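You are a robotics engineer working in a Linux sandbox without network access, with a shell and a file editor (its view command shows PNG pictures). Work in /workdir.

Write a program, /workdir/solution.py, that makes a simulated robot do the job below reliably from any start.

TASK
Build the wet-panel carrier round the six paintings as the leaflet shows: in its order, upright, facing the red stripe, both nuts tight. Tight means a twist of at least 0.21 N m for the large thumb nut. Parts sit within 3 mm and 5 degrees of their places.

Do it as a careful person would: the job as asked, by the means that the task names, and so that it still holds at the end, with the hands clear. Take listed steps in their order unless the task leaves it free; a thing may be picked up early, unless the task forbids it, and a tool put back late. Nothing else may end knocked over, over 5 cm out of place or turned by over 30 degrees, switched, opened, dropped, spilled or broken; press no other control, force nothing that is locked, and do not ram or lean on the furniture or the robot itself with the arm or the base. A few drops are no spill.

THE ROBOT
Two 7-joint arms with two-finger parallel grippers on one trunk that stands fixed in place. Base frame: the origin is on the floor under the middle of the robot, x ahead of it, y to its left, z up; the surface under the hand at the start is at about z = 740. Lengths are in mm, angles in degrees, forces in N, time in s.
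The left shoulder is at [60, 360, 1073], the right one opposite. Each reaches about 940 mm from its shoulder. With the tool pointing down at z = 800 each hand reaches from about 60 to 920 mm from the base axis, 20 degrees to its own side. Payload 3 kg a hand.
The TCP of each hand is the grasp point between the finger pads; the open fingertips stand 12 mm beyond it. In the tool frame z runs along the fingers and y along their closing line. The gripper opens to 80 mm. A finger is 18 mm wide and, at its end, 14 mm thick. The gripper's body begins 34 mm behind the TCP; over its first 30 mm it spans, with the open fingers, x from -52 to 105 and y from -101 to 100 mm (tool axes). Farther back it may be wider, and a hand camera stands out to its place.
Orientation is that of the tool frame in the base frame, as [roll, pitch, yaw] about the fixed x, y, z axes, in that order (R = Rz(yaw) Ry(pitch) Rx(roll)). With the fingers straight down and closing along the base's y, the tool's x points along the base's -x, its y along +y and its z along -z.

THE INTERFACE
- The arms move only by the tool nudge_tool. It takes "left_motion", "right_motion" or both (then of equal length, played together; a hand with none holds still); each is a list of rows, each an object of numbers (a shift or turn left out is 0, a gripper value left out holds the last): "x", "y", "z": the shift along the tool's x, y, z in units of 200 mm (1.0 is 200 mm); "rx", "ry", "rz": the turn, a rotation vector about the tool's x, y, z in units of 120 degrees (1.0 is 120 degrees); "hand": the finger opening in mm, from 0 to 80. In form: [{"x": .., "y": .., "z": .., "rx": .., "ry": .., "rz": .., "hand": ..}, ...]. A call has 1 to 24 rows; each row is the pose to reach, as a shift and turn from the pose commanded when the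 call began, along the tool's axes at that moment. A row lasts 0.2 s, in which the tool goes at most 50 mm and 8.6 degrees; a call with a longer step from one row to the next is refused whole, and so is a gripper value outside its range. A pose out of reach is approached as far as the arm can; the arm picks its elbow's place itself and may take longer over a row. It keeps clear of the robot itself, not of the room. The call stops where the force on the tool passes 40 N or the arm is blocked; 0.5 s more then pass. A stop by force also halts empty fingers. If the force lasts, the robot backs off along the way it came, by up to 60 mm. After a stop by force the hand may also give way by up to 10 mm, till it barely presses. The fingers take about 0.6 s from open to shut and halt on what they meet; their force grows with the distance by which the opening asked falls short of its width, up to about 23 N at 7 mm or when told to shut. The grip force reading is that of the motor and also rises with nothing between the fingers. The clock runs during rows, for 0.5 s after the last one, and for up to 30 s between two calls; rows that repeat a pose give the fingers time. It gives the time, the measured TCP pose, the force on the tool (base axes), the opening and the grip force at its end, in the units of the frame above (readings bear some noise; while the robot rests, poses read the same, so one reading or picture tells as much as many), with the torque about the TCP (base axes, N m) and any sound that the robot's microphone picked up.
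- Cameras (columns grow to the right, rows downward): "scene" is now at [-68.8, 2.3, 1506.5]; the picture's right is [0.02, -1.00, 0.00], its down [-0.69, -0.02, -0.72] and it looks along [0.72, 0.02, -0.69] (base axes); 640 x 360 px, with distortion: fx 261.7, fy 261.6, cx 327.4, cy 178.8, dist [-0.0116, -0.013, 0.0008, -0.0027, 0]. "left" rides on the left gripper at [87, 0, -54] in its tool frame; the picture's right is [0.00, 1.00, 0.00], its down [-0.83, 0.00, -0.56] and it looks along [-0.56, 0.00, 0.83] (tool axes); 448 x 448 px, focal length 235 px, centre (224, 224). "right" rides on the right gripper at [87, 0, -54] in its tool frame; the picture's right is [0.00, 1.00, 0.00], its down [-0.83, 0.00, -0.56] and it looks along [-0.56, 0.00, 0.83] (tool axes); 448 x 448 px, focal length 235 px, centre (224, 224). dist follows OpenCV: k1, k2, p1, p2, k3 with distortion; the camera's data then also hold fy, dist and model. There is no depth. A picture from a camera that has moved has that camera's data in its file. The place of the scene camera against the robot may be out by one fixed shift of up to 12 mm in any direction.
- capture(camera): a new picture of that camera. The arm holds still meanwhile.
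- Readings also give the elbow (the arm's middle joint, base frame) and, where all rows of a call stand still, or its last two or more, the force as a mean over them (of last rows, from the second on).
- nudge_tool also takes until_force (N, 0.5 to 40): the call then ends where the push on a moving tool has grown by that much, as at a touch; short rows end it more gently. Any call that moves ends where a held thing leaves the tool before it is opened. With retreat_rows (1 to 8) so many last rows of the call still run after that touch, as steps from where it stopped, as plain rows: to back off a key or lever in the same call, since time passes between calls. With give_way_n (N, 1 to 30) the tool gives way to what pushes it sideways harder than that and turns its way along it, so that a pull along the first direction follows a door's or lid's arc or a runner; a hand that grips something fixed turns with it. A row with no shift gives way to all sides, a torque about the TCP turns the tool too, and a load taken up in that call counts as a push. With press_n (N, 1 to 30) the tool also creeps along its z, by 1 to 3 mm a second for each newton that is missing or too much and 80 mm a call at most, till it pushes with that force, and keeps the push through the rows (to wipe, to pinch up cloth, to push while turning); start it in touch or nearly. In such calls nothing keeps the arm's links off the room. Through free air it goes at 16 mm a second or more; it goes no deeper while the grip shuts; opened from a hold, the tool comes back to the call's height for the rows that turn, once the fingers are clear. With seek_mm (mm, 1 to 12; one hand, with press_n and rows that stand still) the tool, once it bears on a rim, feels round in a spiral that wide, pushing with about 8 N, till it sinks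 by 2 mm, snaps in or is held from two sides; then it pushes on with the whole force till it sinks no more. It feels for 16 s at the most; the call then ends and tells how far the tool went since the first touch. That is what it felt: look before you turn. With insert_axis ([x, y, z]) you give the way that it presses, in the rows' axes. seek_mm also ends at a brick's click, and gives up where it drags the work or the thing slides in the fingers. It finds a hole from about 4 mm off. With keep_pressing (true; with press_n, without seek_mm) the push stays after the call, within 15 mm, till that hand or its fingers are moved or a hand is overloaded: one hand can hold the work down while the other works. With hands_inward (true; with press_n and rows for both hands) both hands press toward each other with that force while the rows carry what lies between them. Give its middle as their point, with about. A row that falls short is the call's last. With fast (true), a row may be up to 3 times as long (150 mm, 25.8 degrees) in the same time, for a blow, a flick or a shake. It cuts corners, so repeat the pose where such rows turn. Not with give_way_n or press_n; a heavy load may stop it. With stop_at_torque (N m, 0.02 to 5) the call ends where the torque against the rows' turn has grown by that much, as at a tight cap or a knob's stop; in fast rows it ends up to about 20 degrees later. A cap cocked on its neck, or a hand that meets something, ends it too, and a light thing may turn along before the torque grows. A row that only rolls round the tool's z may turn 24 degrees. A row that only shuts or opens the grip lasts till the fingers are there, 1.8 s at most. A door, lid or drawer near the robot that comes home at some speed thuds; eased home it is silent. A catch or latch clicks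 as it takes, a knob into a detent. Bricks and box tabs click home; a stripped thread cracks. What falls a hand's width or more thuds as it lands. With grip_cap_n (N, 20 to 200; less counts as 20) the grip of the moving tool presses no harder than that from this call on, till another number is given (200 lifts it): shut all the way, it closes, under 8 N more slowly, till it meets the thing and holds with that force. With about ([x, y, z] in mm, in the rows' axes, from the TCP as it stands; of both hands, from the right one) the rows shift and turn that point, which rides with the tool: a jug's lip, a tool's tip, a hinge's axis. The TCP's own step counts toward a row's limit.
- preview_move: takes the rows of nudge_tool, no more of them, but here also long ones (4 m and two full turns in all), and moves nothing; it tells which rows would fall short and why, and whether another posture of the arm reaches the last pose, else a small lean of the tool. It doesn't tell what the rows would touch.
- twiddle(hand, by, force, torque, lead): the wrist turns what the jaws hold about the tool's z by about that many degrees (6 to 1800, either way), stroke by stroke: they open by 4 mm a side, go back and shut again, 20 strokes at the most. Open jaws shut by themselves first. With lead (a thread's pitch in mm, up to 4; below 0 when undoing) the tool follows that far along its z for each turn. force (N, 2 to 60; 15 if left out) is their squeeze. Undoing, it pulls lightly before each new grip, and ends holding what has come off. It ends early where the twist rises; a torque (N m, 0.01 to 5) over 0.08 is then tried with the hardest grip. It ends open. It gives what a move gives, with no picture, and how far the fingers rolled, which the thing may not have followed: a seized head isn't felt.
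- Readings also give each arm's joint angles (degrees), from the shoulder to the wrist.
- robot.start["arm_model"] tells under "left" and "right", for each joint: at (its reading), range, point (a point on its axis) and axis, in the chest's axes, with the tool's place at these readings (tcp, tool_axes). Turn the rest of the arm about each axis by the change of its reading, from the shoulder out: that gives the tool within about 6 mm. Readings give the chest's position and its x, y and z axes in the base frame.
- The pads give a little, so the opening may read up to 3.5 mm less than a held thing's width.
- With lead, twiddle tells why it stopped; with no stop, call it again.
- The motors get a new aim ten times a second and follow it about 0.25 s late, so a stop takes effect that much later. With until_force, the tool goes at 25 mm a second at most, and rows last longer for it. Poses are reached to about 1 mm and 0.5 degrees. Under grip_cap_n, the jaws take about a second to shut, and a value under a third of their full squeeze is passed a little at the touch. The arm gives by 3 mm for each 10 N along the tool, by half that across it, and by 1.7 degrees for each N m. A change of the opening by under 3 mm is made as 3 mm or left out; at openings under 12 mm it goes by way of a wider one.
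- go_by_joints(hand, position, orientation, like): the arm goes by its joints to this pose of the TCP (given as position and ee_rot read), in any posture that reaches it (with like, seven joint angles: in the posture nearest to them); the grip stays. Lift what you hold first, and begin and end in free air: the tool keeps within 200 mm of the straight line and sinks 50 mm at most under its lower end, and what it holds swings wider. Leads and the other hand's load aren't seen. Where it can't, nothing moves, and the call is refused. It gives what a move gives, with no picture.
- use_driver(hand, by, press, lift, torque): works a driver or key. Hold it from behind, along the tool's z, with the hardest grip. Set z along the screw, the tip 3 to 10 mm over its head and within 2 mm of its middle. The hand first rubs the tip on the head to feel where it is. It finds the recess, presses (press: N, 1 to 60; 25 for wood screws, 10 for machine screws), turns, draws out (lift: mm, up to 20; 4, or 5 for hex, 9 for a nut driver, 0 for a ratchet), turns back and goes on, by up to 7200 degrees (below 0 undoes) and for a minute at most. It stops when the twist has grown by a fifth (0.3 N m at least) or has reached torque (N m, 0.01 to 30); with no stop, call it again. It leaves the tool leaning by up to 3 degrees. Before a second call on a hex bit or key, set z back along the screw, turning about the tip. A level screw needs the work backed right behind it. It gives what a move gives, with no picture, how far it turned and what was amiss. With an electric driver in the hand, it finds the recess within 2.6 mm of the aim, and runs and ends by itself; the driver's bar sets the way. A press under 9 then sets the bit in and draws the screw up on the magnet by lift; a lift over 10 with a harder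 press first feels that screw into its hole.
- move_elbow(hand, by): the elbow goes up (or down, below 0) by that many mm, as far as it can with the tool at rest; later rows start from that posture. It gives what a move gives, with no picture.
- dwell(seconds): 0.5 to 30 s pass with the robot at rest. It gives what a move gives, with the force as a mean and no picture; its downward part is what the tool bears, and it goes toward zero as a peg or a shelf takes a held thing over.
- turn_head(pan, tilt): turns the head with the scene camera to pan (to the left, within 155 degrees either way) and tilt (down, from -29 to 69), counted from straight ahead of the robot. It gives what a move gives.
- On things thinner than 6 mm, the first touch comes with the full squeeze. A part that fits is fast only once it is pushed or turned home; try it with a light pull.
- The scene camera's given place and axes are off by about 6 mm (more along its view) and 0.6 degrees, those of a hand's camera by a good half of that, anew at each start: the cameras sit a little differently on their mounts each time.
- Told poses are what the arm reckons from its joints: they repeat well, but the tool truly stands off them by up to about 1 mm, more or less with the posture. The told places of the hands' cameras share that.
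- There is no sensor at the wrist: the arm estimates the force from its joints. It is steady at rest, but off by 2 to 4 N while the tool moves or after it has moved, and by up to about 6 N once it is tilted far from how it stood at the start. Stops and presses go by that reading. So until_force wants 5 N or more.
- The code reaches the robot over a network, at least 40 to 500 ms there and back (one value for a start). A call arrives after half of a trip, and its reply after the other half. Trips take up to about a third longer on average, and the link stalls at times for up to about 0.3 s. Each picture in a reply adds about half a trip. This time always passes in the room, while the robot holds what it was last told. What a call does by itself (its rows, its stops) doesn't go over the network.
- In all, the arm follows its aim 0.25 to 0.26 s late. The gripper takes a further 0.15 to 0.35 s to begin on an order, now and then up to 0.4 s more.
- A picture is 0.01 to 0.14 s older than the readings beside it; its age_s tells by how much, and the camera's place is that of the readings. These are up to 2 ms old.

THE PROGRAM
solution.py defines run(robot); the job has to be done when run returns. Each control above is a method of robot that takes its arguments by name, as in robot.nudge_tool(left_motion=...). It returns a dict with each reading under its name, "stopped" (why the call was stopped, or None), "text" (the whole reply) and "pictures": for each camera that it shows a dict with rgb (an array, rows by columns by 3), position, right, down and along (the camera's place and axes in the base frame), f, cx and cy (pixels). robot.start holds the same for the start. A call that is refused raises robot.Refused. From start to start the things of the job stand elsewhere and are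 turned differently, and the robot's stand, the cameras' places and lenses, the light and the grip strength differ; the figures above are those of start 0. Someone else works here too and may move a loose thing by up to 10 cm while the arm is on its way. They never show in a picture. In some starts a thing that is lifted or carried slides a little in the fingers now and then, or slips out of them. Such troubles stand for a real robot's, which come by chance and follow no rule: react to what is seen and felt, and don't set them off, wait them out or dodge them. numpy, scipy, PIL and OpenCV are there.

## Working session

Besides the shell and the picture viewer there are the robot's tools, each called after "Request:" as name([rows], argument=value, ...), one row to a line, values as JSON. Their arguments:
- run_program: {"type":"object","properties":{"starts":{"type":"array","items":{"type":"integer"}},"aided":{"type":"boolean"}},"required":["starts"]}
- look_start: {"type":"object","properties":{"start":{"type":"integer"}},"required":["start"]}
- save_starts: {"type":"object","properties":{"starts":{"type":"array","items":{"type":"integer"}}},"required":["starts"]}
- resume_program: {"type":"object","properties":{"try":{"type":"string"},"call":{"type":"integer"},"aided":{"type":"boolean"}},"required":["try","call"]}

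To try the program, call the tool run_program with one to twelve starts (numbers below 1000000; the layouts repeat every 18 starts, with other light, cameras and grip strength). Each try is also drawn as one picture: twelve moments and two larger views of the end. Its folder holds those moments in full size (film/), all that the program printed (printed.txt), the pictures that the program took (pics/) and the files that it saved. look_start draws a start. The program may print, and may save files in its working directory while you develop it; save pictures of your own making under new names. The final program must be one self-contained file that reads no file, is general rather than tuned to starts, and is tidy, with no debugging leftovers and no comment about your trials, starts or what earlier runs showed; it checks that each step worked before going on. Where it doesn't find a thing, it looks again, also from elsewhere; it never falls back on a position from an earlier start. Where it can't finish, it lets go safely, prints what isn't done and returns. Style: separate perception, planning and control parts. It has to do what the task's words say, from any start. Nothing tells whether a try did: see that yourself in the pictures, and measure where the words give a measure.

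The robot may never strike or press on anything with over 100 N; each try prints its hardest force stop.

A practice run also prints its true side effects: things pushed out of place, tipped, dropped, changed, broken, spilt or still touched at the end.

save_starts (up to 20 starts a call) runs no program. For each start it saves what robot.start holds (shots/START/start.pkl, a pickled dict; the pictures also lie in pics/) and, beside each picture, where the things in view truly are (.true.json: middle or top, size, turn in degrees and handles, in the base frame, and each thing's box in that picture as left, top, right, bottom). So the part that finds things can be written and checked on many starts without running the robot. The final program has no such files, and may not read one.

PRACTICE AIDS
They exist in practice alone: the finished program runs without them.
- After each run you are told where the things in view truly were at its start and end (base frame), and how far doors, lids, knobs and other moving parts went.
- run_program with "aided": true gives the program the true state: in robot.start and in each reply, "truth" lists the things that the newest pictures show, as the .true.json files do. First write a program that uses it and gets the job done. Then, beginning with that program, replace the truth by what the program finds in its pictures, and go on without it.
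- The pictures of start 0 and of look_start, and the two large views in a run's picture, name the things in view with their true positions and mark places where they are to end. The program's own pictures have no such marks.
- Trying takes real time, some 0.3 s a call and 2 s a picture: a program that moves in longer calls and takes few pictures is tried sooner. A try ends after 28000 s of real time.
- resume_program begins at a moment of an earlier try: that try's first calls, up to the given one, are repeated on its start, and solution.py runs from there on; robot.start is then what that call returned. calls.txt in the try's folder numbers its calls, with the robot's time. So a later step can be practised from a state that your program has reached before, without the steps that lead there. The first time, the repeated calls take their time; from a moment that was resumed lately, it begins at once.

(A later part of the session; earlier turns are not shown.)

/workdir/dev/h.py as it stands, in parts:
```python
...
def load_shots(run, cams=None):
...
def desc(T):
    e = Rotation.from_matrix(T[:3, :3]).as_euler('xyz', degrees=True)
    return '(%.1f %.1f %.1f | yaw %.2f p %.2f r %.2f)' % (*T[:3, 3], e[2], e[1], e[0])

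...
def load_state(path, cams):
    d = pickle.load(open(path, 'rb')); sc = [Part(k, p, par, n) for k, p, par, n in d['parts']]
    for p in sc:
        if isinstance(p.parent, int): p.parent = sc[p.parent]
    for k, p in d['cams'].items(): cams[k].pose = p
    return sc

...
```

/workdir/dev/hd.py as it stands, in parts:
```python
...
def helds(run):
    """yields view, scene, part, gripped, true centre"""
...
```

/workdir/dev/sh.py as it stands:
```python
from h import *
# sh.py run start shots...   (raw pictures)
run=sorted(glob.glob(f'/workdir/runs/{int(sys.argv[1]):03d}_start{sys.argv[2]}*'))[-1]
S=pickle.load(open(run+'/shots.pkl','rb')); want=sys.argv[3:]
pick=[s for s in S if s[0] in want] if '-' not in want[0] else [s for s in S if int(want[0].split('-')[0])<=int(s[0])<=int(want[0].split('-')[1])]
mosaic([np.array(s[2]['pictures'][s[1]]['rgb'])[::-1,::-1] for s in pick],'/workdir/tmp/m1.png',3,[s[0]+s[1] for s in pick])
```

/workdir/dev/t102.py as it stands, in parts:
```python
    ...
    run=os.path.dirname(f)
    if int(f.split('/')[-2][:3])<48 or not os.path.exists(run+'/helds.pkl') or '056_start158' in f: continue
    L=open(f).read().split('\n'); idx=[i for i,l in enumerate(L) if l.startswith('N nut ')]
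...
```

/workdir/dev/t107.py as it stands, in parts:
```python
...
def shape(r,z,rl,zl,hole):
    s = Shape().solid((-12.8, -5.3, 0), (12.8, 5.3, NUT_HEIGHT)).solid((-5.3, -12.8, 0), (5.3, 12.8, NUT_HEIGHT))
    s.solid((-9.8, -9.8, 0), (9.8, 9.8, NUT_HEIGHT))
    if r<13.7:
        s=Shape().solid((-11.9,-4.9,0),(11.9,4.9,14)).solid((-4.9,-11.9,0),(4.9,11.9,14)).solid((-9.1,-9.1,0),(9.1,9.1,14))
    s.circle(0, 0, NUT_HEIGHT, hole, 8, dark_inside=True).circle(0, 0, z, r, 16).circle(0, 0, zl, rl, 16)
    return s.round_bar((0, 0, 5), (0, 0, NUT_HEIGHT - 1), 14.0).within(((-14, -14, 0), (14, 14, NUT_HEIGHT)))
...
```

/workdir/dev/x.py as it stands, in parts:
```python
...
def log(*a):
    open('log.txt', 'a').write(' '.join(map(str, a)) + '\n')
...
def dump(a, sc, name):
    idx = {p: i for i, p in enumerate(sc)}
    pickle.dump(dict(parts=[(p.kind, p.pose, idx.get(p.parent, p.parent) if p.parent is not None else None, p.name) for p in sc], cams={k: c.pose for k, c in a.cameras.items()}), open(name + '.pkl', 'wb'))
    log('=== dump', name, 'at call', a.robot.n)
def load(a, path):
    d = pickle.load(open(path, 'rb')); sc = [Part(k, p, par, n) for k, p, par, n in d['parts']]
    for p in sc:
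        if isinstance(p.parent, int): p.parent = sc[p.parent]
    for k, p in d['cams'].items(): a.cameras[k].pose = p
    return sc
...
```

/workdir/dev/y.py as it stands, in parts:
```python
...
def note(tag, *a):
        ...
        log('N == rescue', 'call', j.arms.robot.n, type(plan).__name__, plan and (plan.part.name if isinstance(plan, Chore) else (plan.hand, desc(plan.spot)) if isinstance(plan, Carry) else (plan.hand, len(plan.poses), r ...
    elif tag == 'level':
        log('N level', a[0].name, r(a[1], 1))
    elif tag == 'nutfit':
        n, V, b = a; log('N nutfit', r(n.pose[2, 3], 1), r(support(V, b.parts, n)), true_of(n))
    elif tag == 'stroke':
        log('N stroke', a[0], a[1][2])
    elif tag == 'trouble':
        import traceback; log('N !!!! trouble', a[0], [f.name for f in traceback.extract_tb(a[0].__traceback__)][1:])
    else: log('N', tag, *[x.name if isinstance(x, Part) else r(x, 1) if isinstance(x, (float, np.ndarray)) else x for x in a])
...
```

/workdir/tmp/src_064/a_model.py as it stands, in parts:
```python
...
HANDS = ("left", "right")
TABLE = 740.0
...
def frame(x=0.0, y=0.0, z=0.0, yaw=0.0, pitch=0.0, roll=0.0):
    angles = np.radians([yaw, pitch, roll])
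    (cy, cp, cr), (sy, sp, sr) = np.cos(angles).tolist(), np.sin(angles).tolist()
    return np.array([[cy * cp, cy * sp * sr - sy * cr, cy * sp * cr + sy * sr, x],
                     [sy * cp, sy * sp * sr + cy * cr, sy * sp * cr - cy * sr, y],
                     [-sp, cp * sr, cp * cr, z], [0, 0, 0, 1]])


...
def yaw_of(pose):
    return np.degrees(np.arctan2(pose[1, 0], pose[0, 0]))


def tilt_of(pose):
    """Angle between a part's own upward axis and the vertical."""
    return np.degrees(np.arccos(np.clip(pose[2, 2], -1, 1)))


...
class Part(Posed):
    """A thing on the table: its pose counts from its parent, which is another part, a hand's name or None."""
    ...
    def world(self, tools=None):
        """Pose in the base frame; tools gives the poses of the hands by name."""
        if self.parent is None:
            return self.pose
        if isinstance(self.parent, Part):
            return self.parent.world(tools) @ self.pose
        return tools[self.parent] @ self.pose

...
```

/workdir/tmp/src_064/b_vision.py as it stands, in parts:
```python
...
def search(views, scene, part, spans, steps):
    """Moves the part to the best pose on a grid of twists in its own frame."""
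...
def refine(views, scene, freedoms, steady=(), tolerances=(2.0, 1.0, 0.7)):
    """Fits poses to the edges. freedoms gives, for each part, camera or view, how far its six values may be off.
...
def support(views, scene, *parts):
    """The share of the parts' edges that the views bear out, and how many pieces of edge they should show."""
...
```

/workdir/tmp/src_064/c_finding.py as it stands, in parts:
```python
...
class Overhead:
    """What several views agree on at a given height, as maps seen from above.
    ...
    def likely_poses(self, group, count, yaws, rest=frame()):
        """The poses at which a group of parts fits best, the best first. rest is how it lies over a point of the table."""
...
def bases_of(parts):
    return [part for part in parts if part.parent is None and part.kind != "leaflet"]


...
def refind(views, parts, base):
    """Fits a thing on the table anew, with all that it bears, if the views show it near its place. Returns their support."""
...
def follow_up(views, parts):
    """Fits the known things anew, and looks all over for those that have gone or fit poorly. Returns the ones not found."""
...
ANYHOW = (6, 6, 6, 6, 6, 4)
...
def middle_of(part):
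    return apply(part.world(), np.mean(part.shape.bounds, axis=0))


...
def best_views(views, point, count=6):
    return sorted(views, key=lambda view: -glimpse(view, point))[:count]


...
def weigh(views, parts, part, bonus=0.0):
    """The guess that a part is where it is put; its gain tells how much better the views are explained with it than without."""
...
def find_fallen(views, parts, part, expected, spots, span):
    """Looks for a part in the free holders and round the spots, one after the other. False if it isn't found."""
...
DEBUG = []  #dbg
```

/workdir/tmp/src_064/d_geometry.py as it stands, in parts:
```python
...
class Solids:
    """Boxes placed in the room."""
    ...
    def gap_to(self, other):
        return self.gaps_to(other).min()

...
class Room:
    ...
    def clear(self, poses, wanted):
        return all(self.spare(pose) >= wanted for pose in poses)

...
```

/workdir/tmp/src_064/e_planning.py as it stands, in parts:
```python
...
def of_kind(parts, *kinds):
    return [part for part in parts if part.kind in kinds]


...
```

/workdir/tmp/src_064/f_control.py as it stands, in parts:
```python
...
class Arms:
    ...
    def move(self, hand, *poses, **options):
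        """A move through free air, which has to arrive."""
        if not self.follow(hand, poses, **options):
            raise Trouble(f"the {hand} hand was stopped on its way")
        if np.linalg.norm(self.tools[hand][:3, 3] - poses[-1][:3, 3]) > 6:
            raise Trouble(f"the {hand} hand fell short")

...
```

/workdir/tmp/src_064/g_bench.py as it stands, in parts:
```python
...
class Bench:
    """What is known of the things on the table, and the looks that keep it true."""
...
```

View /workdir/tmp/m1.png

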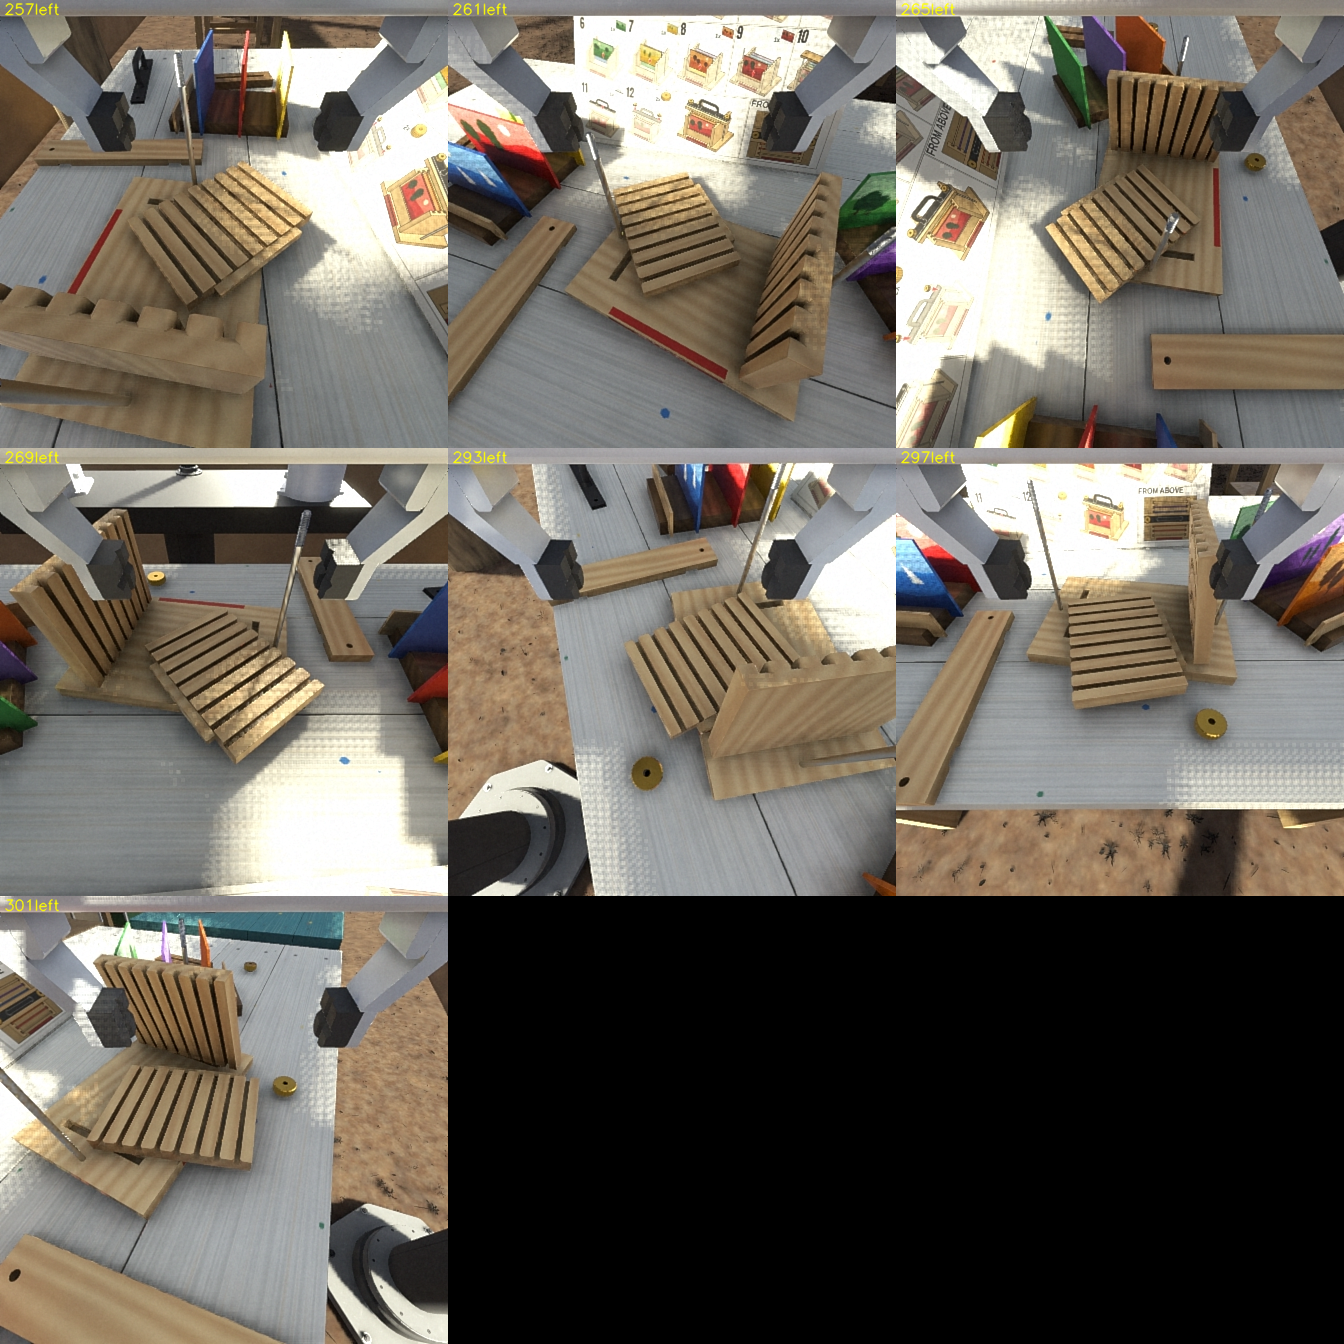

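```bash
cd /workdir/dev; cat h.py; ls t1[01]*.py; cat k1.py e61.py cont.py
```

```text
"""offline helpers"""
import pickle, glob, os, sys
import numpy as np
_src = ''.join(open(f).read() for f in sorted(glob.glob('/workdir/src/[a-z]_*.py')))
def note(*a): pass
exec(compile(_src, 'all', 'exec'), globals())
from PIL import Image, ImageDraw
np.set_printoptions(precision=2, suppress=True, linewidth=200)

def tool_from(rd, h):
    T = frame(*rd[h + '_position'], *rd[h + '_ee_rot'][::-1]); return T

def load_shots(run, cams=None):
    cams = cams or {n: Camera(n) for n in ('left', 'right', 'scene')}
    S = pickle.load(open(f'{run}/shots.pkl', 'rb')); V = []
    for tag, cam, rep in S:
        rd = rep.get('readings')
        tools = {h: tool_from(rd, h) if rd else frame(0, 0, 3000) for h in HANDS}
        gaps = {h: rd[h + '_finger_gap'] if rd else 80 for h in HANDS}
        v = View(cams[cam], rep['pictures'][cam], tools, gaps); v.tag = tag; v.truth = rep.get('truth'); V.append(v)
    return V, cams

def scene_from_truth(T):
    kinds = {'carrier floor': 'floor', 'grooved end wall': 'wall', 'plywood guard': 'guard', 'landscape painting': 'painting', 'clamping bar': 'bar', 'carrying handle': 'handle', 'large thumb nut': 'nut'}
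    out = []; seen = set()
    for t in T:
        key = (t['name'], tuple(t['centre']))
        if t['name'] not in kinds or key in seen: continue
        seen.add(key); k = kinds[t['name']]
        z = t['foot_top_z'][0] + (TENON if k == 'wall' else 0)
        p = Part(k, frame(t['centre'][0], t['centre'][1], z, t['yaw'])); out.append(p)
        if k == 'wall': out.append(Part('stand', frame(t['centre'][0], t['centre'][1], TABLE, t['yaw'])))
        if k == 'guard': out.append(Part('rack', p.pose @ frame(0, -SLOT_Y[0], -SLOT_FLOOR)))
    return out

def overlay(view, scene, parts=None, scale=2, crop=None, found=True):
    im = np.clip(view.rgb, 0, 255).astype(np.uint8).copy()
    edge = cv2.Canny((view.free * 255).astype(np.uint8), 50, 100) > 0
    im[edge] = (255, 0, 255)
    im = cv2.resize(im, None, fx=scale, fy=scale, interpolation=cv2.INTER_CUBIC)
    parts = scene if parts is None else parts
    if parts:
        e = Edges(view, parts, scene, 3)
        if len(e.pixel):
            f, s = e.nearest(np.zeros(len(e.pixel)), 1.0)
            for p, n, ff, ss, w in zip(e.pixel, e.normal, f, s, e.weight):
                t = np.array([n[1], -n[0]]) * 2.0
                ok = ss > 0.4 and abs(ff) < 0.9
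                col = (0, 255, 0) if ok else (255, 0, 0) if ss > 0.4 else (0, 0, 255)
                if w <= 0.151: col = (0, 255, 255)
                a, b = ((p - t + .5) * scale - .5) * 16, ((p + t + .5) * scale - .5) * 16
                cv2.line(im, tuple(a.astype(int).tolist()), tuple(b.astype(int).tolist()), col, 1, cv2.LINE_AA, 4)
    if view.camera.name != 'scene': im = im[::-1, ::-1]
    if crop: im = im[crop[1] * scale:crop[3] * scale, crop[0] * scale:crop[2] * scale]
    return np.ascontiguousarray(im)

def mosaic(ims, out, cols=2, labels=None):
    h = max(i.shape[0] for i in ims); w = max(i.shape[1] for i in ims)
    M = np.zeros((h * ((len(ims) + cols - 1) // cols), w * cols, 3), np.uint8)
    for j, i in enumerate(ims):
        i = np.ascontiguousarray(i)
        if labels: cv2.putText(i, str(labels[j]), (4, 14), cv2.FONT_HERSHEY_SIMPLEX, 0.5, (255, 255, 0), 1, cv2.LINE_AA)
        M[h * (j // cols):h * (j // cols) + i.shape[0], w * (j % cols):w * (j % cols) + i.shape[1]] = i
    Image.fromarray(M).save(out)

def desc(T):
    e = Rotation.from_matrix(T[:3, :3]).as_euler('xyz', degrees=True)
    return '(%.1f %.1f %.1f | yaw %.2f p %.2f r %.2f)' % (*T[:3, 3], e[2], e[1], e[0])

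def edge_report(views, scene, part, select, axis, tol=2.5, label=''):
    """least-squares offset (mm) along a local axis of the pieces chosen by select(local points, normals)"""
    A = []; B = []
    for v in views:
        e = Edges(v, [part], scene, 8)
        if not len(e.pixel): continue
        f, s = e.nearest(np.zeros(len(e.pixel)), tol)
        J = e.jacobian(e.misfit()[1], part)[:, :3]
        ax = axis(e.local) if callable(axis) else np.array(axis, float)
        j = (J * ax).sum(1)
        m = select(e.local) & (s > 0.5) & (e.weight > 0.16) & (abs(j) > 0.5 * np.linalg.norm(J, axis=1))
        A += list(j[m]); B += list(f[m])
    A = np.array(A); B = np.array(B)
    if len(A): print('%-22s n=%3d median %.2f  iqr %.2f' % (label, len(A), np.median(B / A), np.subtract(*np.percentile(B / A, [75, 25]))))
    else: print(label, 'none')

def truth_scene(start):
    from truth import things
    return scene_from_truth(things(start % 18))

def load_state(path, cams):
    d = pickle.load(open(path, 'rb')); sc = [Part(k, p, par, n) for k, p, par, n in d['parts']]
    for p in sc:
        if isinstance(p.parent, int): p.parent = sc[p.parent]
    for k, p in d['cams'].items(): cams[k].pose = p
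    return sc

def plan_view(scene, extra=(), k=0.33, title=''):
    """top view; x up, y left"""
    im = np.full((int(800 * k), int(1400 * k), 3), 255, np.uint8)
    px = lambda P: np.c_[(740 - P[:, 1]) * k, (1080 - P[:, 0]) * k]
    col = dict(floor=(200, 120, 0), wall=(150, 80, 0), guard=(200, 160, 60), painting=(0, 0, 255), bar=(0, 160, 0), handle=(0, 0, 0), nut=(255, 0, 0), stand=(160, 160, 160), rack=(160, 160, 160), leaflet=(200, 0, 200))
    def draw(pose, boxes, c):
        for b in boxes: cv2.polylines(im, [cv2.convexHull((px(apply(pose, box_corners(b))) * 8).astype(np.int32))], True, c, 1, cv2.LINE_AA, 3)
    for h in HANDS: cv2.circle(im, tuple(px(shoulder(h)[None])[0].astype(int).tolist()), int(800 * k), (200, 220, 255), 1)
    for p in scene:
        draw(p.world(), p.shape.hull, col[p.kind])
        if p.kind == 'floor': draw(p.world(), [np.array([(-60, -80, 0), (60, -76, 1.)])], (255, 0, 0))
    for pose, boxes, c in extra: draw(pose, boxes, c)
    cv2.putText(im, title, (4, 14), cv2.FONT_HERSHEY_SIMPLEX, 0.45, (0, 0, 0), 1, cv2.LINE_AA)
    im[-1] = im[:, -1] = 128
    return im

def survey_run(i): return f'/workdir/runs/{33 if i < 9 else 34:03d}_start{i}'

def calibrated(i):
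    V,cams=load_shots(survey_run(i))
    for n,p in pickle.load(open(f'/workdir/tmp/cal{i}.pkl','rb')).items(): cams[n].pose=p
    return V,cams,truth_scene(i)

def scene(i):
    """true layout with parents and names"""
    sc=truth_scene(i)
    for p,n in zip([p for p in sc if p.kind=='painting'],('purple','blue','green','yellow','orange','red')): p.name=n+' painting'
    for p in sc:
        for kinds,base in ((('wall',),'stand'),(('guard','painting'),'rack')):
            if p.kind in kinds: p.attach(min([b for b in sc if b.kind==base],key=lambda b:np.linalg.norm(b.pose[:3,3]-p.pose[:3,3])))
    sc.append(Part('leaflet',frame(990,117,TABLE,-86) if i==11 else pickle.load(open(f'/workdir/tmp/leaf{i}.pkl','rb'))))
    return sc

def _attach(self, parent, tools=None):
    pose = self.world(tools); self.parent, self.pose = parent, np.eye(4); self.pose = inverse(self.world(tools)) @ pose
Part.attach = _attach

def clean_views(run, calls, gaps=None, cams=None):
    """views of a clean run, by call number; the other hand counts as parked"""
    import json
    run = '/workdir/runs/' + run
    cams = cams or {n: Camera(n) for n in HANDS}
    caps = [int(l.split()[0]) for l in open(run + '/calls.txt') if 'capture' in l]
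    F = sorted([f for f in glob.glob(run + '/pics/*.png') if not f.split('/')[-1].startswith('000')], key=lambda f: int(f.split('/')[-1].split('_')[0]))
    M = dict(zip(caps, F)); V = []
    for k, c in enumerate(caps[:calls] if isinstance(calls, int) else calls):
        pic = json.load(open(M[c][:-3] + 'json')); pic['rgb'] = np.array(Image.open(M[c]).convert('RGB'))
        g = gaps[k] if gaps else 80
        V.append(View(cams[M[c].split('_')[-1][:-4]], pic, dict(PARK), {h: g for h in HANDS}))
    return V, cams

def assembled(pose, nuts=1):
    fl = Part('floor', pose); sc = [fl]
    for name, places in LEAFLET:
        kind = name.split()[-1]
        for seats in places[:nuts if kind == 'nut' else 9]: sc.append(Part(kind, seats[0], fl, name))
    return sc
t10.py
t100.py
t101.py
t102.py
t103.py
t104.py
t105.py
t106.py
t107.py
t108.py
t109.py
t11.py
t110.py
t111.py
t112.py
t113.py
t114.py
t115.py
t116.py
t117.py
t118.py
t119.py
KINDS = ['guard', 'guard', 'wall']
# practice only: one slab is let fall during the rise, and the job goes on till that slab is seated
class Enough(Exception): pass
_travel, _confirm, PLAN = Arms.travel, Job.confirm, {}
def travel(self, room, goal, gap=None):
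    held = [p for p in room.load if p.held]
    if held and 'part' not in PLAN and held[0].kind == PLAN['kind'] and self.aims[room.hand][2, 3] < 900 and goal[2, 3] > 850:
        p, h, rng = held[0], room.hand, PLAN['rng']; PLAN['part'] = p
        slab = p.world(self.tools) @ SLABS[p.kind][0]
        self.move(h, raised(self.aims[h], rng.uniform(130, 170)))
        self.move(h, frame(*slab[:3, 1] * rng.choice([-1, 1]) * rng.uniform(3, 7) * (3 if p.kind == 'wall' else 1)) @ self.aims[h] @ frame(roll=rng.choice([-1, 1]) * PLAN['tilt']))
        self.grip(h, self.gaps[h] + 8); self.grip(h, 0); log('N dropped', p.name)
        raise Trouble('let fall')
    return _travel(self, room, goal, gap)
def confirm(self, hand, part, seat):
    _confirm(self, hand, part, seat)
    if part is PLAN.get('part'): raise Enough
Arms.travel, Job.confirm = travel, confirm
def run(robot):
    rng = np.random.default_rng(int(np.asarray(robot.start["pictures"]["scene"]["rgb"], int).sum()))
    kind = KINDS[rng.integers(len(KINDS))]
    PLAN.update(rng=rng, kind=kind, tilt=8)
    try: job_run(Spy(robot))
    except Enough: print('seated', PLAN['part'].name)
    finally: save_shots()
# continue the job from a dumped state: STATE is set by the file that follows
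def resumed(robot, path, area=None):
    job = Job(robot); job.bench.parts = load(job.arms, path); job.prepared = True
    import os
    f = os.path.dirname(path) + '/area.pkl'
    job.bench.area = pickle.load(open(f, 'rb')) if os.path.exists(f) else np.array(area, float)
    f = os.path.dirname(path) + '/front.pkl'
    job.bench.front = pickle.load(open(f, 'rb')) if os.path.exists(f) else job.bench.area[0][0] - 17
    for rack in of_kind(job.parts, 'rack'): job.homes[rack] = rack.pose
    return job
def run(robot): run_test(robot)
```

```bash
cd /workdir/dev; python sh.py 64 205 255-317; ls ../runs/064_start205
```

```text
area.pkl
c161.pkl
c191.pkl
c220.pkl
c317.pkl
c393.pkl
c411.pkl
c481.pkl
c586.pkl
calls.txt
film
film.png
front.pkl
helds.pkl
log.txt
pics
printed.txt
shots.pkl
solution.py
```

View /workdir/tmp/m1.png

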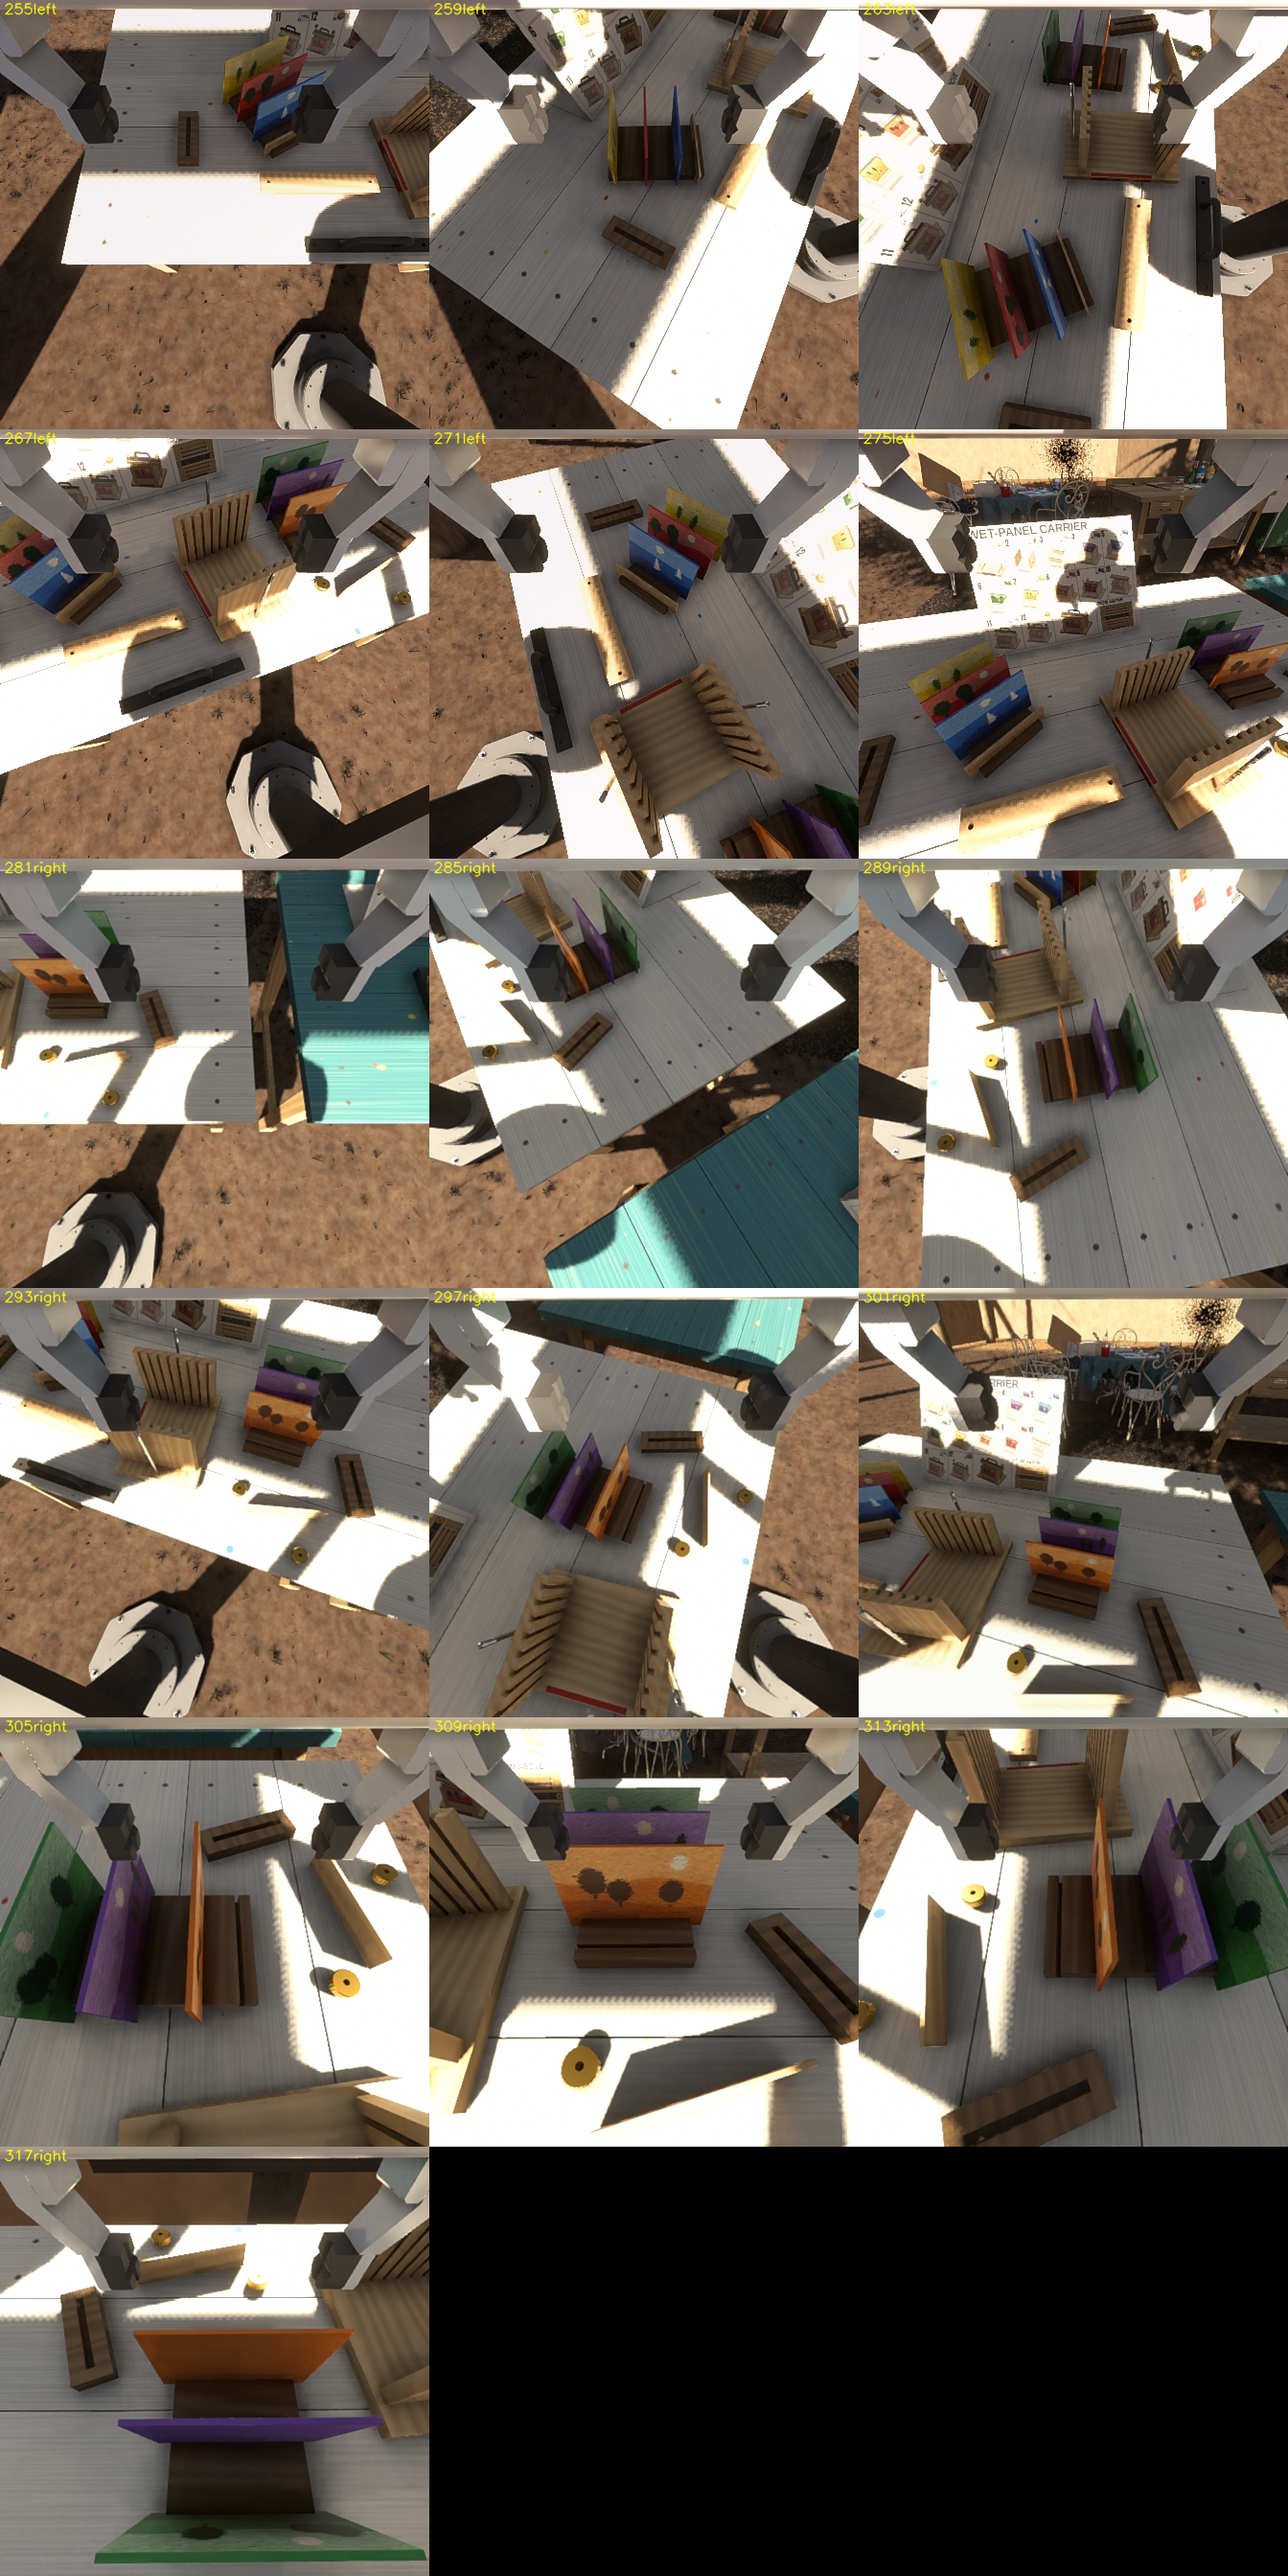

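```bash
cd /workdir/dev; cat > t121.py <<'E'
from h import *
run='/workdir/runs/064_start205'
V,cams=load_shots(run); sc=load_state(run+'/c220.pkl',cams)
views=[v for v in V if 255<=int(v.tag)<=301]
g=min(of_kind(sc,'guard'),key=lambda p:p.world()[1,3])
follow_up(views,[p for p in sc if p is not g])
g.parent=None; g.pose=frame(558,-235,TABLE,-75)
near=best_views(views,middle_of(g)); refine(near,sc,{g:ANYHOW},tolerances=(4,3,2,1)); print(desc(g.pose), weigh(near,sc,g)[:2], [(v.tag,np.round(support([v],sc,g),2)) for v in near])
spot=np.array([557,-233.]); span=230
ov=Overhead(best_views(views,np.r_[spot,TABLE],8),(spot-span,spot+span),[])
L=ov.likely_poses([g],40,range(0,360,4),frame())
print([(i,np.round(p[:2,3]),round(yaw_of(p))) for i,p in enumerate(L) if np.linalg.norm(p[:2,3]-spot)<40])
others=Solids((t.world(),t.shape.boxes) for t in sc if t is not g)
print([i for i,p in enumerate(L) if Solids([(p,g.shape.boxes)]).gap_to(others)>-12][:12])
print([(np.round(p[:2,3]),round(yaw_of(p))) for p in L[:12]])
E
python t121.py; cat t117.py | head -50
```

```text
(558.3 -236.1 742.4 | yaw -75.59 p 1.56 r -4.88) (np.float64(4.327166311859969), np.float64(0.5260775109374364)) [('293', array([ 0.54, 16.13])), ('297', array([ 0.71, 13.19])), ('289', array([ 0.55, 29.13])), ('281', array([ 0.5 , 17.04])), ('285', array([0.32, 5.29])), ('267', array([0.32, 8.86]))]
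[(0, array([ 561., -235.]), -76), (1, array([ 561., -235.]), 104), (2, array([ 558., -220.]), 100), (3, array([ 558., -220.]), -80), (34, array([ 573., -262.]), 112), (35, array([ 573., -262.]), -68)]
[0, 1, 2, 3, 4, 5, 8, 9, 10, 11, 12, 13]
[(array([ 561., -235.]), -76), (array([ 561., -235.]), 104), (array([ 558., -220.]), 100), (array([ 558., -220.]), -80), (array([ 570., -277.]), -80), (array([ 570., -277.]), 100), (array([ 717., -187.]), 88), (array([ 717., -187.]), -92), (array([ 444., -151.]), -92), (array([ 444., -151.]), 88), (array([ 609., -232.]), -88), (array([ 609., -232.]), 92)]
from h import *
import re, ast
seen={}
for f in sorted(glob.glob('/workdir/runs/0[3-6]*/shots.pkl')):
    R=os.path.dirname(f); s=int(R.split('start')[-1])
    if not os.path.exists(R+'/log.txt'): continue
    L=open(R+'/log.txt').read().split('\n')
    k=next((i for i,l in enumerate(L) if l.startswith('N survey')),None)
    if k is None or sum('capture' in l for l in L[:k])!=12 or 'follow' in L[k] or "['rack'," in L[k]: continue
    seen[s]=(R,L[k+1])
seen[188]=('/workdir/runs/063_start188',None)
part=int(sys.argv[1]); out={}
for s in sorted(seen)[part::2]:
    R,line=seen[s]; V,cams=load_shots(R); V=V[:12]
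    if s==188:
        d,c=pickle.load(open('../tmp/s188.pkl','rb')); racks=[p[1] for p in d if p[0]=='rack']
        for n in c: cams[n].pose=c[n]
    else:
        racks=[frame(float(x),float(y),TABLE,float(a)) for x,y,a in re.findall(r"\('rack', (-?\d+), (-?\d+), (-?\d+)\)",line)]
        tw=[np.array([float(x) for x in a.split(',')]) for a in re.findall(r'array\(\[(.*?)\]\)',line)]
        if len(racks)!=2 or len(tw)!=2: print('skip',s); continue
        for n,t in zip(HANDS,tw): cams[n].pose=from_twist(t)
    sc=[]
    for r in sorted(racks,key=lambda r:r[1,3]):
        g=new_group('rack'); g[0].pose=r; sc+=g
    for r in of_kind(sc,'rack'): refine(V,sc,{r:sliding(r)},tolerances=(1.5,1.0))
    rec=[]
    for p in of_kind(sc,'painting'):
        top=colours_at(V,sc,p,[(x,0,PAINTING_HEIGHT+.3) for x in range(-70,71,2)]).reshape(-1,3)
        face=[colours_at(facing(V,p,sg),sc,p,[(x,2.3*sg,z) for x in range(-68,69,4) for z in range(60,97,6)]).reshape(-1,3) for sg in (-1,1)]
        rec.append([c[np.isfinite(c[:,0])].astype('f4') for c in [top]+face])
    out[s]=rec
pickle.dump(out,open(f'../tmp/cols{part}.pkl','wb')); print(len(out))
```

```bash
cd /workdir/dev; grep -l find_fallen *.py | tr '\n' ' '; echo; for f in $(grep -l "N fallen" ../runs/0[4-6]*/log.txt); do echo -n "$(echo $f | cut -d/ -f3):$(grep -c 'N fallen' $f) "; done; echo; nproc; free -g | head -2; cat $(grep -l find_fallen t*.py | sort -V | tail -1)
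```

```text
t66.py 
055_start150:1 055_start151:12 055_start152:6 055_start153:8 055_start154:6 055_start155:8 056_start157:1 056_start160:1 058_start164:4 058_start165:4 058_start166:4 058_start167:10 058_start168:4 058_start169:5 058_start170:9 058_start171:16 063_start192:5 063_start196:2 063_start197:1 064_start196:4 064_start200:14 064_start205:10 
2
               total        used        free      shared  buff/cache   available
Mem:               3           0           3           0           0           3
from h import *
import time
def truths(V,sc,D):
    T={(t['name'],tuple(t['centre'])):t for v in V[-12:] for t in v.truth}.values(); out={}
    for i in D:
        p=sc[i]; others=[apply(q.world(),np.mean(q.shape.bounds,0)) for q in sc if q.kind==p.kind and q is not p]
        C=[t for t in T if p.kind in t['name']]
        for o in others: C.remove(min(C,key=lambda t:np.linalg.norm(o-t['centre']))) if len(C)>1 else 0
        out[i]=C[0]
    return out
if __name__=='__main__':
  for s in sys.argv[1:]:
    run='/workdir/runs/053_start'+s
    V,cams=load_shots(run); sc=load_state(run+'/end.pkl',cams); D=pickle.load(open(run+'/dend.pkl','rb')); T=truths(V,sc,D); V=V[-12:]
    for i in D:
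        if sc[i].kind in SMALL: sc[i].pose=frame(*T[i]['centre'][:2],TABLE,T[i]['yaw'])
    for i in D:
        p=sc[i]; t=T[i]
        if p.kind in SMALL: continue
        t0=time.time(); DEBUG.clear(); share=find_fallen(V,sc,p); c=apply(p.world(),np.mean(p.shape.bounds,0)); A=DEBUG[-1][1]
        best=max(a[0] for a in A); par,pose=p.parent,p.pose; second=0
        for e,p.parent,p.pose in A:
            if np.linalg.norm(apply(p.world(),np.mean(p.shape.bounds,0))-c)>5: second=max(second,e)
        p.parent,p.pose=par,pose
        d=np.linalg.norm(c-t['centre'])
        print(s,p.kind,'OK ' if d<3 else 'BAD','d%.0f'%d,'true t%d z%d'%(t['tilt'],t['centre'][2]),'tilt %.0f'%tilt_of(p.world()),p.parent and p.parent.kind,'share %.2f ev %.0f 2nd %.0f n%d %.0fs'%(share,best,second,len(A),time.time()-t0),flush=True)
    idx={p:i for i,p in enumerate(sc)}
    pickle.dump(dict(parts=[(p.kind,p.pose,idx.get(p.parent),p.name) for p in sc],cams={k:c.pose for k,c in cams.items()}),open(run+'/found.pkl','wb'))
```

```bash
cd /workdir/dev; cat > fall.py <<'E'
"""regression cases for find_fallen, from the dev logs"""
from h import *
import re, time
def cases(runs):
    for R in runs:
        L=open(R+'/log.txt').read().split('\n'); caps=[]; dumps=[(i,l.split()[2]) for i,l in enumerate(L) if l.startswith('=== dump')]
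        tool={}; lost=None; seen=[]
        for i,l in enumerate(L):
            m=re.match(r'  #(\d+) capture',l)
            if m: caps.append(m.group(1))
            m=re.match(r'  #\d+ (?:nudge|go_by) (\w) .*?\[([-\d.]+), ([-\d.]+), ([-\d.]+)\] \[([-\d.]+), ([-\d.]+), ([-\d.]+)\] F',l)
            if m: v=[float(x) for x in m.groups()[1:]]; last=frame(*v[:3],*v[:2:-1])
            if l.startswith('N !!!! trouble') and ('stopped on its way' in l or 'let fall' in l or 'slipped' in l or 'beside' in l): lost=(last,len(caps)-1)
            m=re.match(r'N fallen (.*?) (True|False) views (\d+) \S+ \[(.*?)\]',l)
            if m:
                n=int(m.group(3)); mid=np.array([float(x) for x in m.group(4).split()])
                prev=[d for k,d in dumps if k<i]; 
                if not prev: continue
                yield dict(run=R,name=m.group(1),tags=caps[-n:],state=prev[-1],mid=mid,lost=lost,line=i)
                lost=None
def true_thing(views,sc,p):
    word=p.kind; T=list({(t['name'],tuple(t['centre'])):t for v in views for t in v.truth or [] if word in t['name']}.values())
    for q in sc:
        if q.kind==p.kind and q is not p and len(T)>1:
            d=[np.linalg.norm(middle_of(q)-t['centre']) for t in T]
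            if min(d)<12: T.pop(int(np.argmin(d)))
    return T[0] if len(T)==1 else None
_cache={}
def setup(c):
    if c['run'] not in _cache: _cache.clear(); _cache[c['run']]=load_shots(c['run'])
    V,cams=_cache[c['run']]; views=[v for v in V if v.tag in c['tags']]
    sc=load_state(f"{c['run']}/{c['state']}.pkl",cams); C=[p for p in sc if p.name==c['name']]
    if c['lost']:
        H=pickle.load(open(c['run']+'/helds.pkl','rb')); H=[h for h in H if h[0]<=c['lost'][1]][-1]
        k=next(i for i,q in enumerate(H[3]) if q[2] in HANDS); p=sc[k]; expected=c['lost'][0]@H[3][k][1]
    else:
        p=min(C,key=lambda p:(p.parent is not None,np.linalg.norm(middle_of(p)-c['mid']))); expected=p.world()
    return views,sc,p,expected
def judge(c):
    views,sc,p,expected=setup(c); t0=time.time()
    if len(views)>6: follow_up(views,[q for q in sc if q is not p])
    else:
        for b in bases_of(sc):
            if b is not p and np.linalg.norm(middle_of(b)-c['mid'])<230: refind(views,sc,b)
    t=true_thing(views,sc,p); DEBUG.clear()
    if t is None: return print(c['run'][-12:],c['tags'][-1],c['name'],'no truth')
    if len(views)>6:
        spots=[expected[:2,3]]+sorted(map(np.array,Bench.TILES),key=lambda tile:np.linalg.norm(tile-expected[:2,3]))
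        if not c['lost']: return
        ok=find_fallen(views,sc,p,expected,spots,230)
    else:
        if np.linalg.norm(c['mid']-t['centre'])>60: return
        ok=find_fallen(views,sc,p,expected,[c['mid'][:2]],140)
    G=[d[1] for d in DEBUG if d[0]=='fallen'][-1]; d=np.linalg.norm(middle_of(p)-t['centre']); tilt=tilt_of(p.world())
    far=lambda g:np.linalg.norm(middle_of(Part(p.kind,g.pose,g.parent))-t['centre'])
    good=[g for g in G if far(g)<7]; bad=[g for g in G if far(g)>25]
    print(c['run'][-12:],c['tags'][-1],len(views),c['name'],'OK ' if ok and d<6 else 'BAD' if ok else 'NONE','d%.0f'%d,'true t%d z%d'%(t['tilt'],t['centre'][2]),p.parent and p.parent.kind,
          'right',good and '%.0f %.2f'%good[0][:2],'wrong',bad and '%.0f %.2f'%bad[0][:2],'%.0fs'%(time.time()-t0),flush=True)
if __name__=='__main__':
    runs=sorted(os.path.dirname(f) for f in glob.glob('/workdir/runs/0[5-9]*/log.txt') if 'N fallen' in open(f).read())
    if len(sys.argv)>3: runs=[r for r in runs if re.search(sys.argv[3],r)]
    C=list(cases(runs)); C=[c for c in C if (len(c['tags'])>6)==(sys.argv[1]=='wide')]
    if sys.argv[1]!='wide':
        first={}
        for c in C: first.setdefault((c['run'],c['name'],tuple(np.round(c['mid']/15))),c)
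        C=list(first.values())
    k=int(sys.argv[2]); R=sorted({c['run'] for c in C})
    for c in C:
        if k<0 or R.index(c['run'])%2==k: judge(c)
E
export OMP_NUM_THREADS=1 OPENBLAS_NUM_THREADS=1; (timeout 560 python fall.py wide 0 > ../tmp/fw0.txt 2>&1 &) ; timeout 560 python fall.py wide 1 > ../tmp/fw1.txt 2>&1; sleep 5; cat ../tmp/fw0.txt ../tmp/fw1.txt
```

```text
055_start150 326 12 purple painting OK  d1 true t0 z795 rack right 117 0.94 wrong 44 0.64 18s
055_start152 362 12 purple painting OK  d1 true t90 z762 None right 95 0.94 wrong 44 0.58 23s
055_start154 373 12 purple painting BAD d12 true t39 z797 None right 64 0.64 wrong 0 0.45 152s
055_start154 464 purple painting no truth
055_start154 516 purple painting no truth
055_start154 570 purple painting no truth
055_start154 622 purple painting no truth
056_start157 490 12 yellow painting OK  d0 true t3 z795 rack right 68 0.79 wrong 28 0.55 26s
058_start164 261 12 guard OK  d2 true t90 z742 None right 63 0.96 wrong 12 0.70 11s
058_start166 304 12 guard OK  d1 true t90 z742 None right 102 0.94 wrong 34 0.72 13s
058_start168 234 12 guard OK  d1 true t90 z742 None right 97 0.94 wrong 49 0.75 13s
058_start170 180 12 wall OK  d1 true t90 z748 None right 148 0.94 wrong 1 0.51 20s
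063_start197 287 12 purple painting OK  d0 true t3 z795 rack right 72 0.88 wrong 25 0.57 20s
064_start200 205 12 wall OK  d3 true t90 z763 None right 412 0.89 wrong 36 0.57 24s
064_start200 420 wall no truth
064_start200 496 wall no truth
064_start200 572 wall no truth
064_start200 648 wall no truth
055_start151 375 12 purple painting OK  d2 true t90 z762 None right 98 0.93 wrong 5 0.49 22s
055_start153 282 12 purple painting BAD d12 true t39 z797 None right 50 0.56 wrong 26 0.42 152s
055_start155 323 12 purple painting OK  d0 true t39 z797 None right 69 0.93 wrong 1 0.55 22s
056_start160 160 12 wall OK  d1 true t0 z804 floor right 319 0.87 wrong -21 0.49 27s
058_start165 262 12 guard OK  d2 true t90 z742 None right 72 0.95 wrong 28 0.68 14s
058_start167 151 12 wall OK  d0 true t90 z777 None right 197 0.81 wrong -56 0.25 30s
058_start169 305 12 guard OK  d3 true t90 z742 None right 33 0.65 wrong 58 0.72 108s
058_start171 214 12 guard BAD d812 true t90 z2 None right [] wrong 49 0.79 19s
063_start196 710 12 nut OK  d1 true t0 z767 None right 17 0.79 wrong 1 0.52 21s
064_start196 586 12 nut OK  d4 true t180 z747 None right 15 0.76 wrong 1 0.56 20s
064_start196 652 nut no truth
064_start196 770 12 nut OK  d3 true t180 z767 None right 8 0.79 wrong 4 0.57 19s
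```

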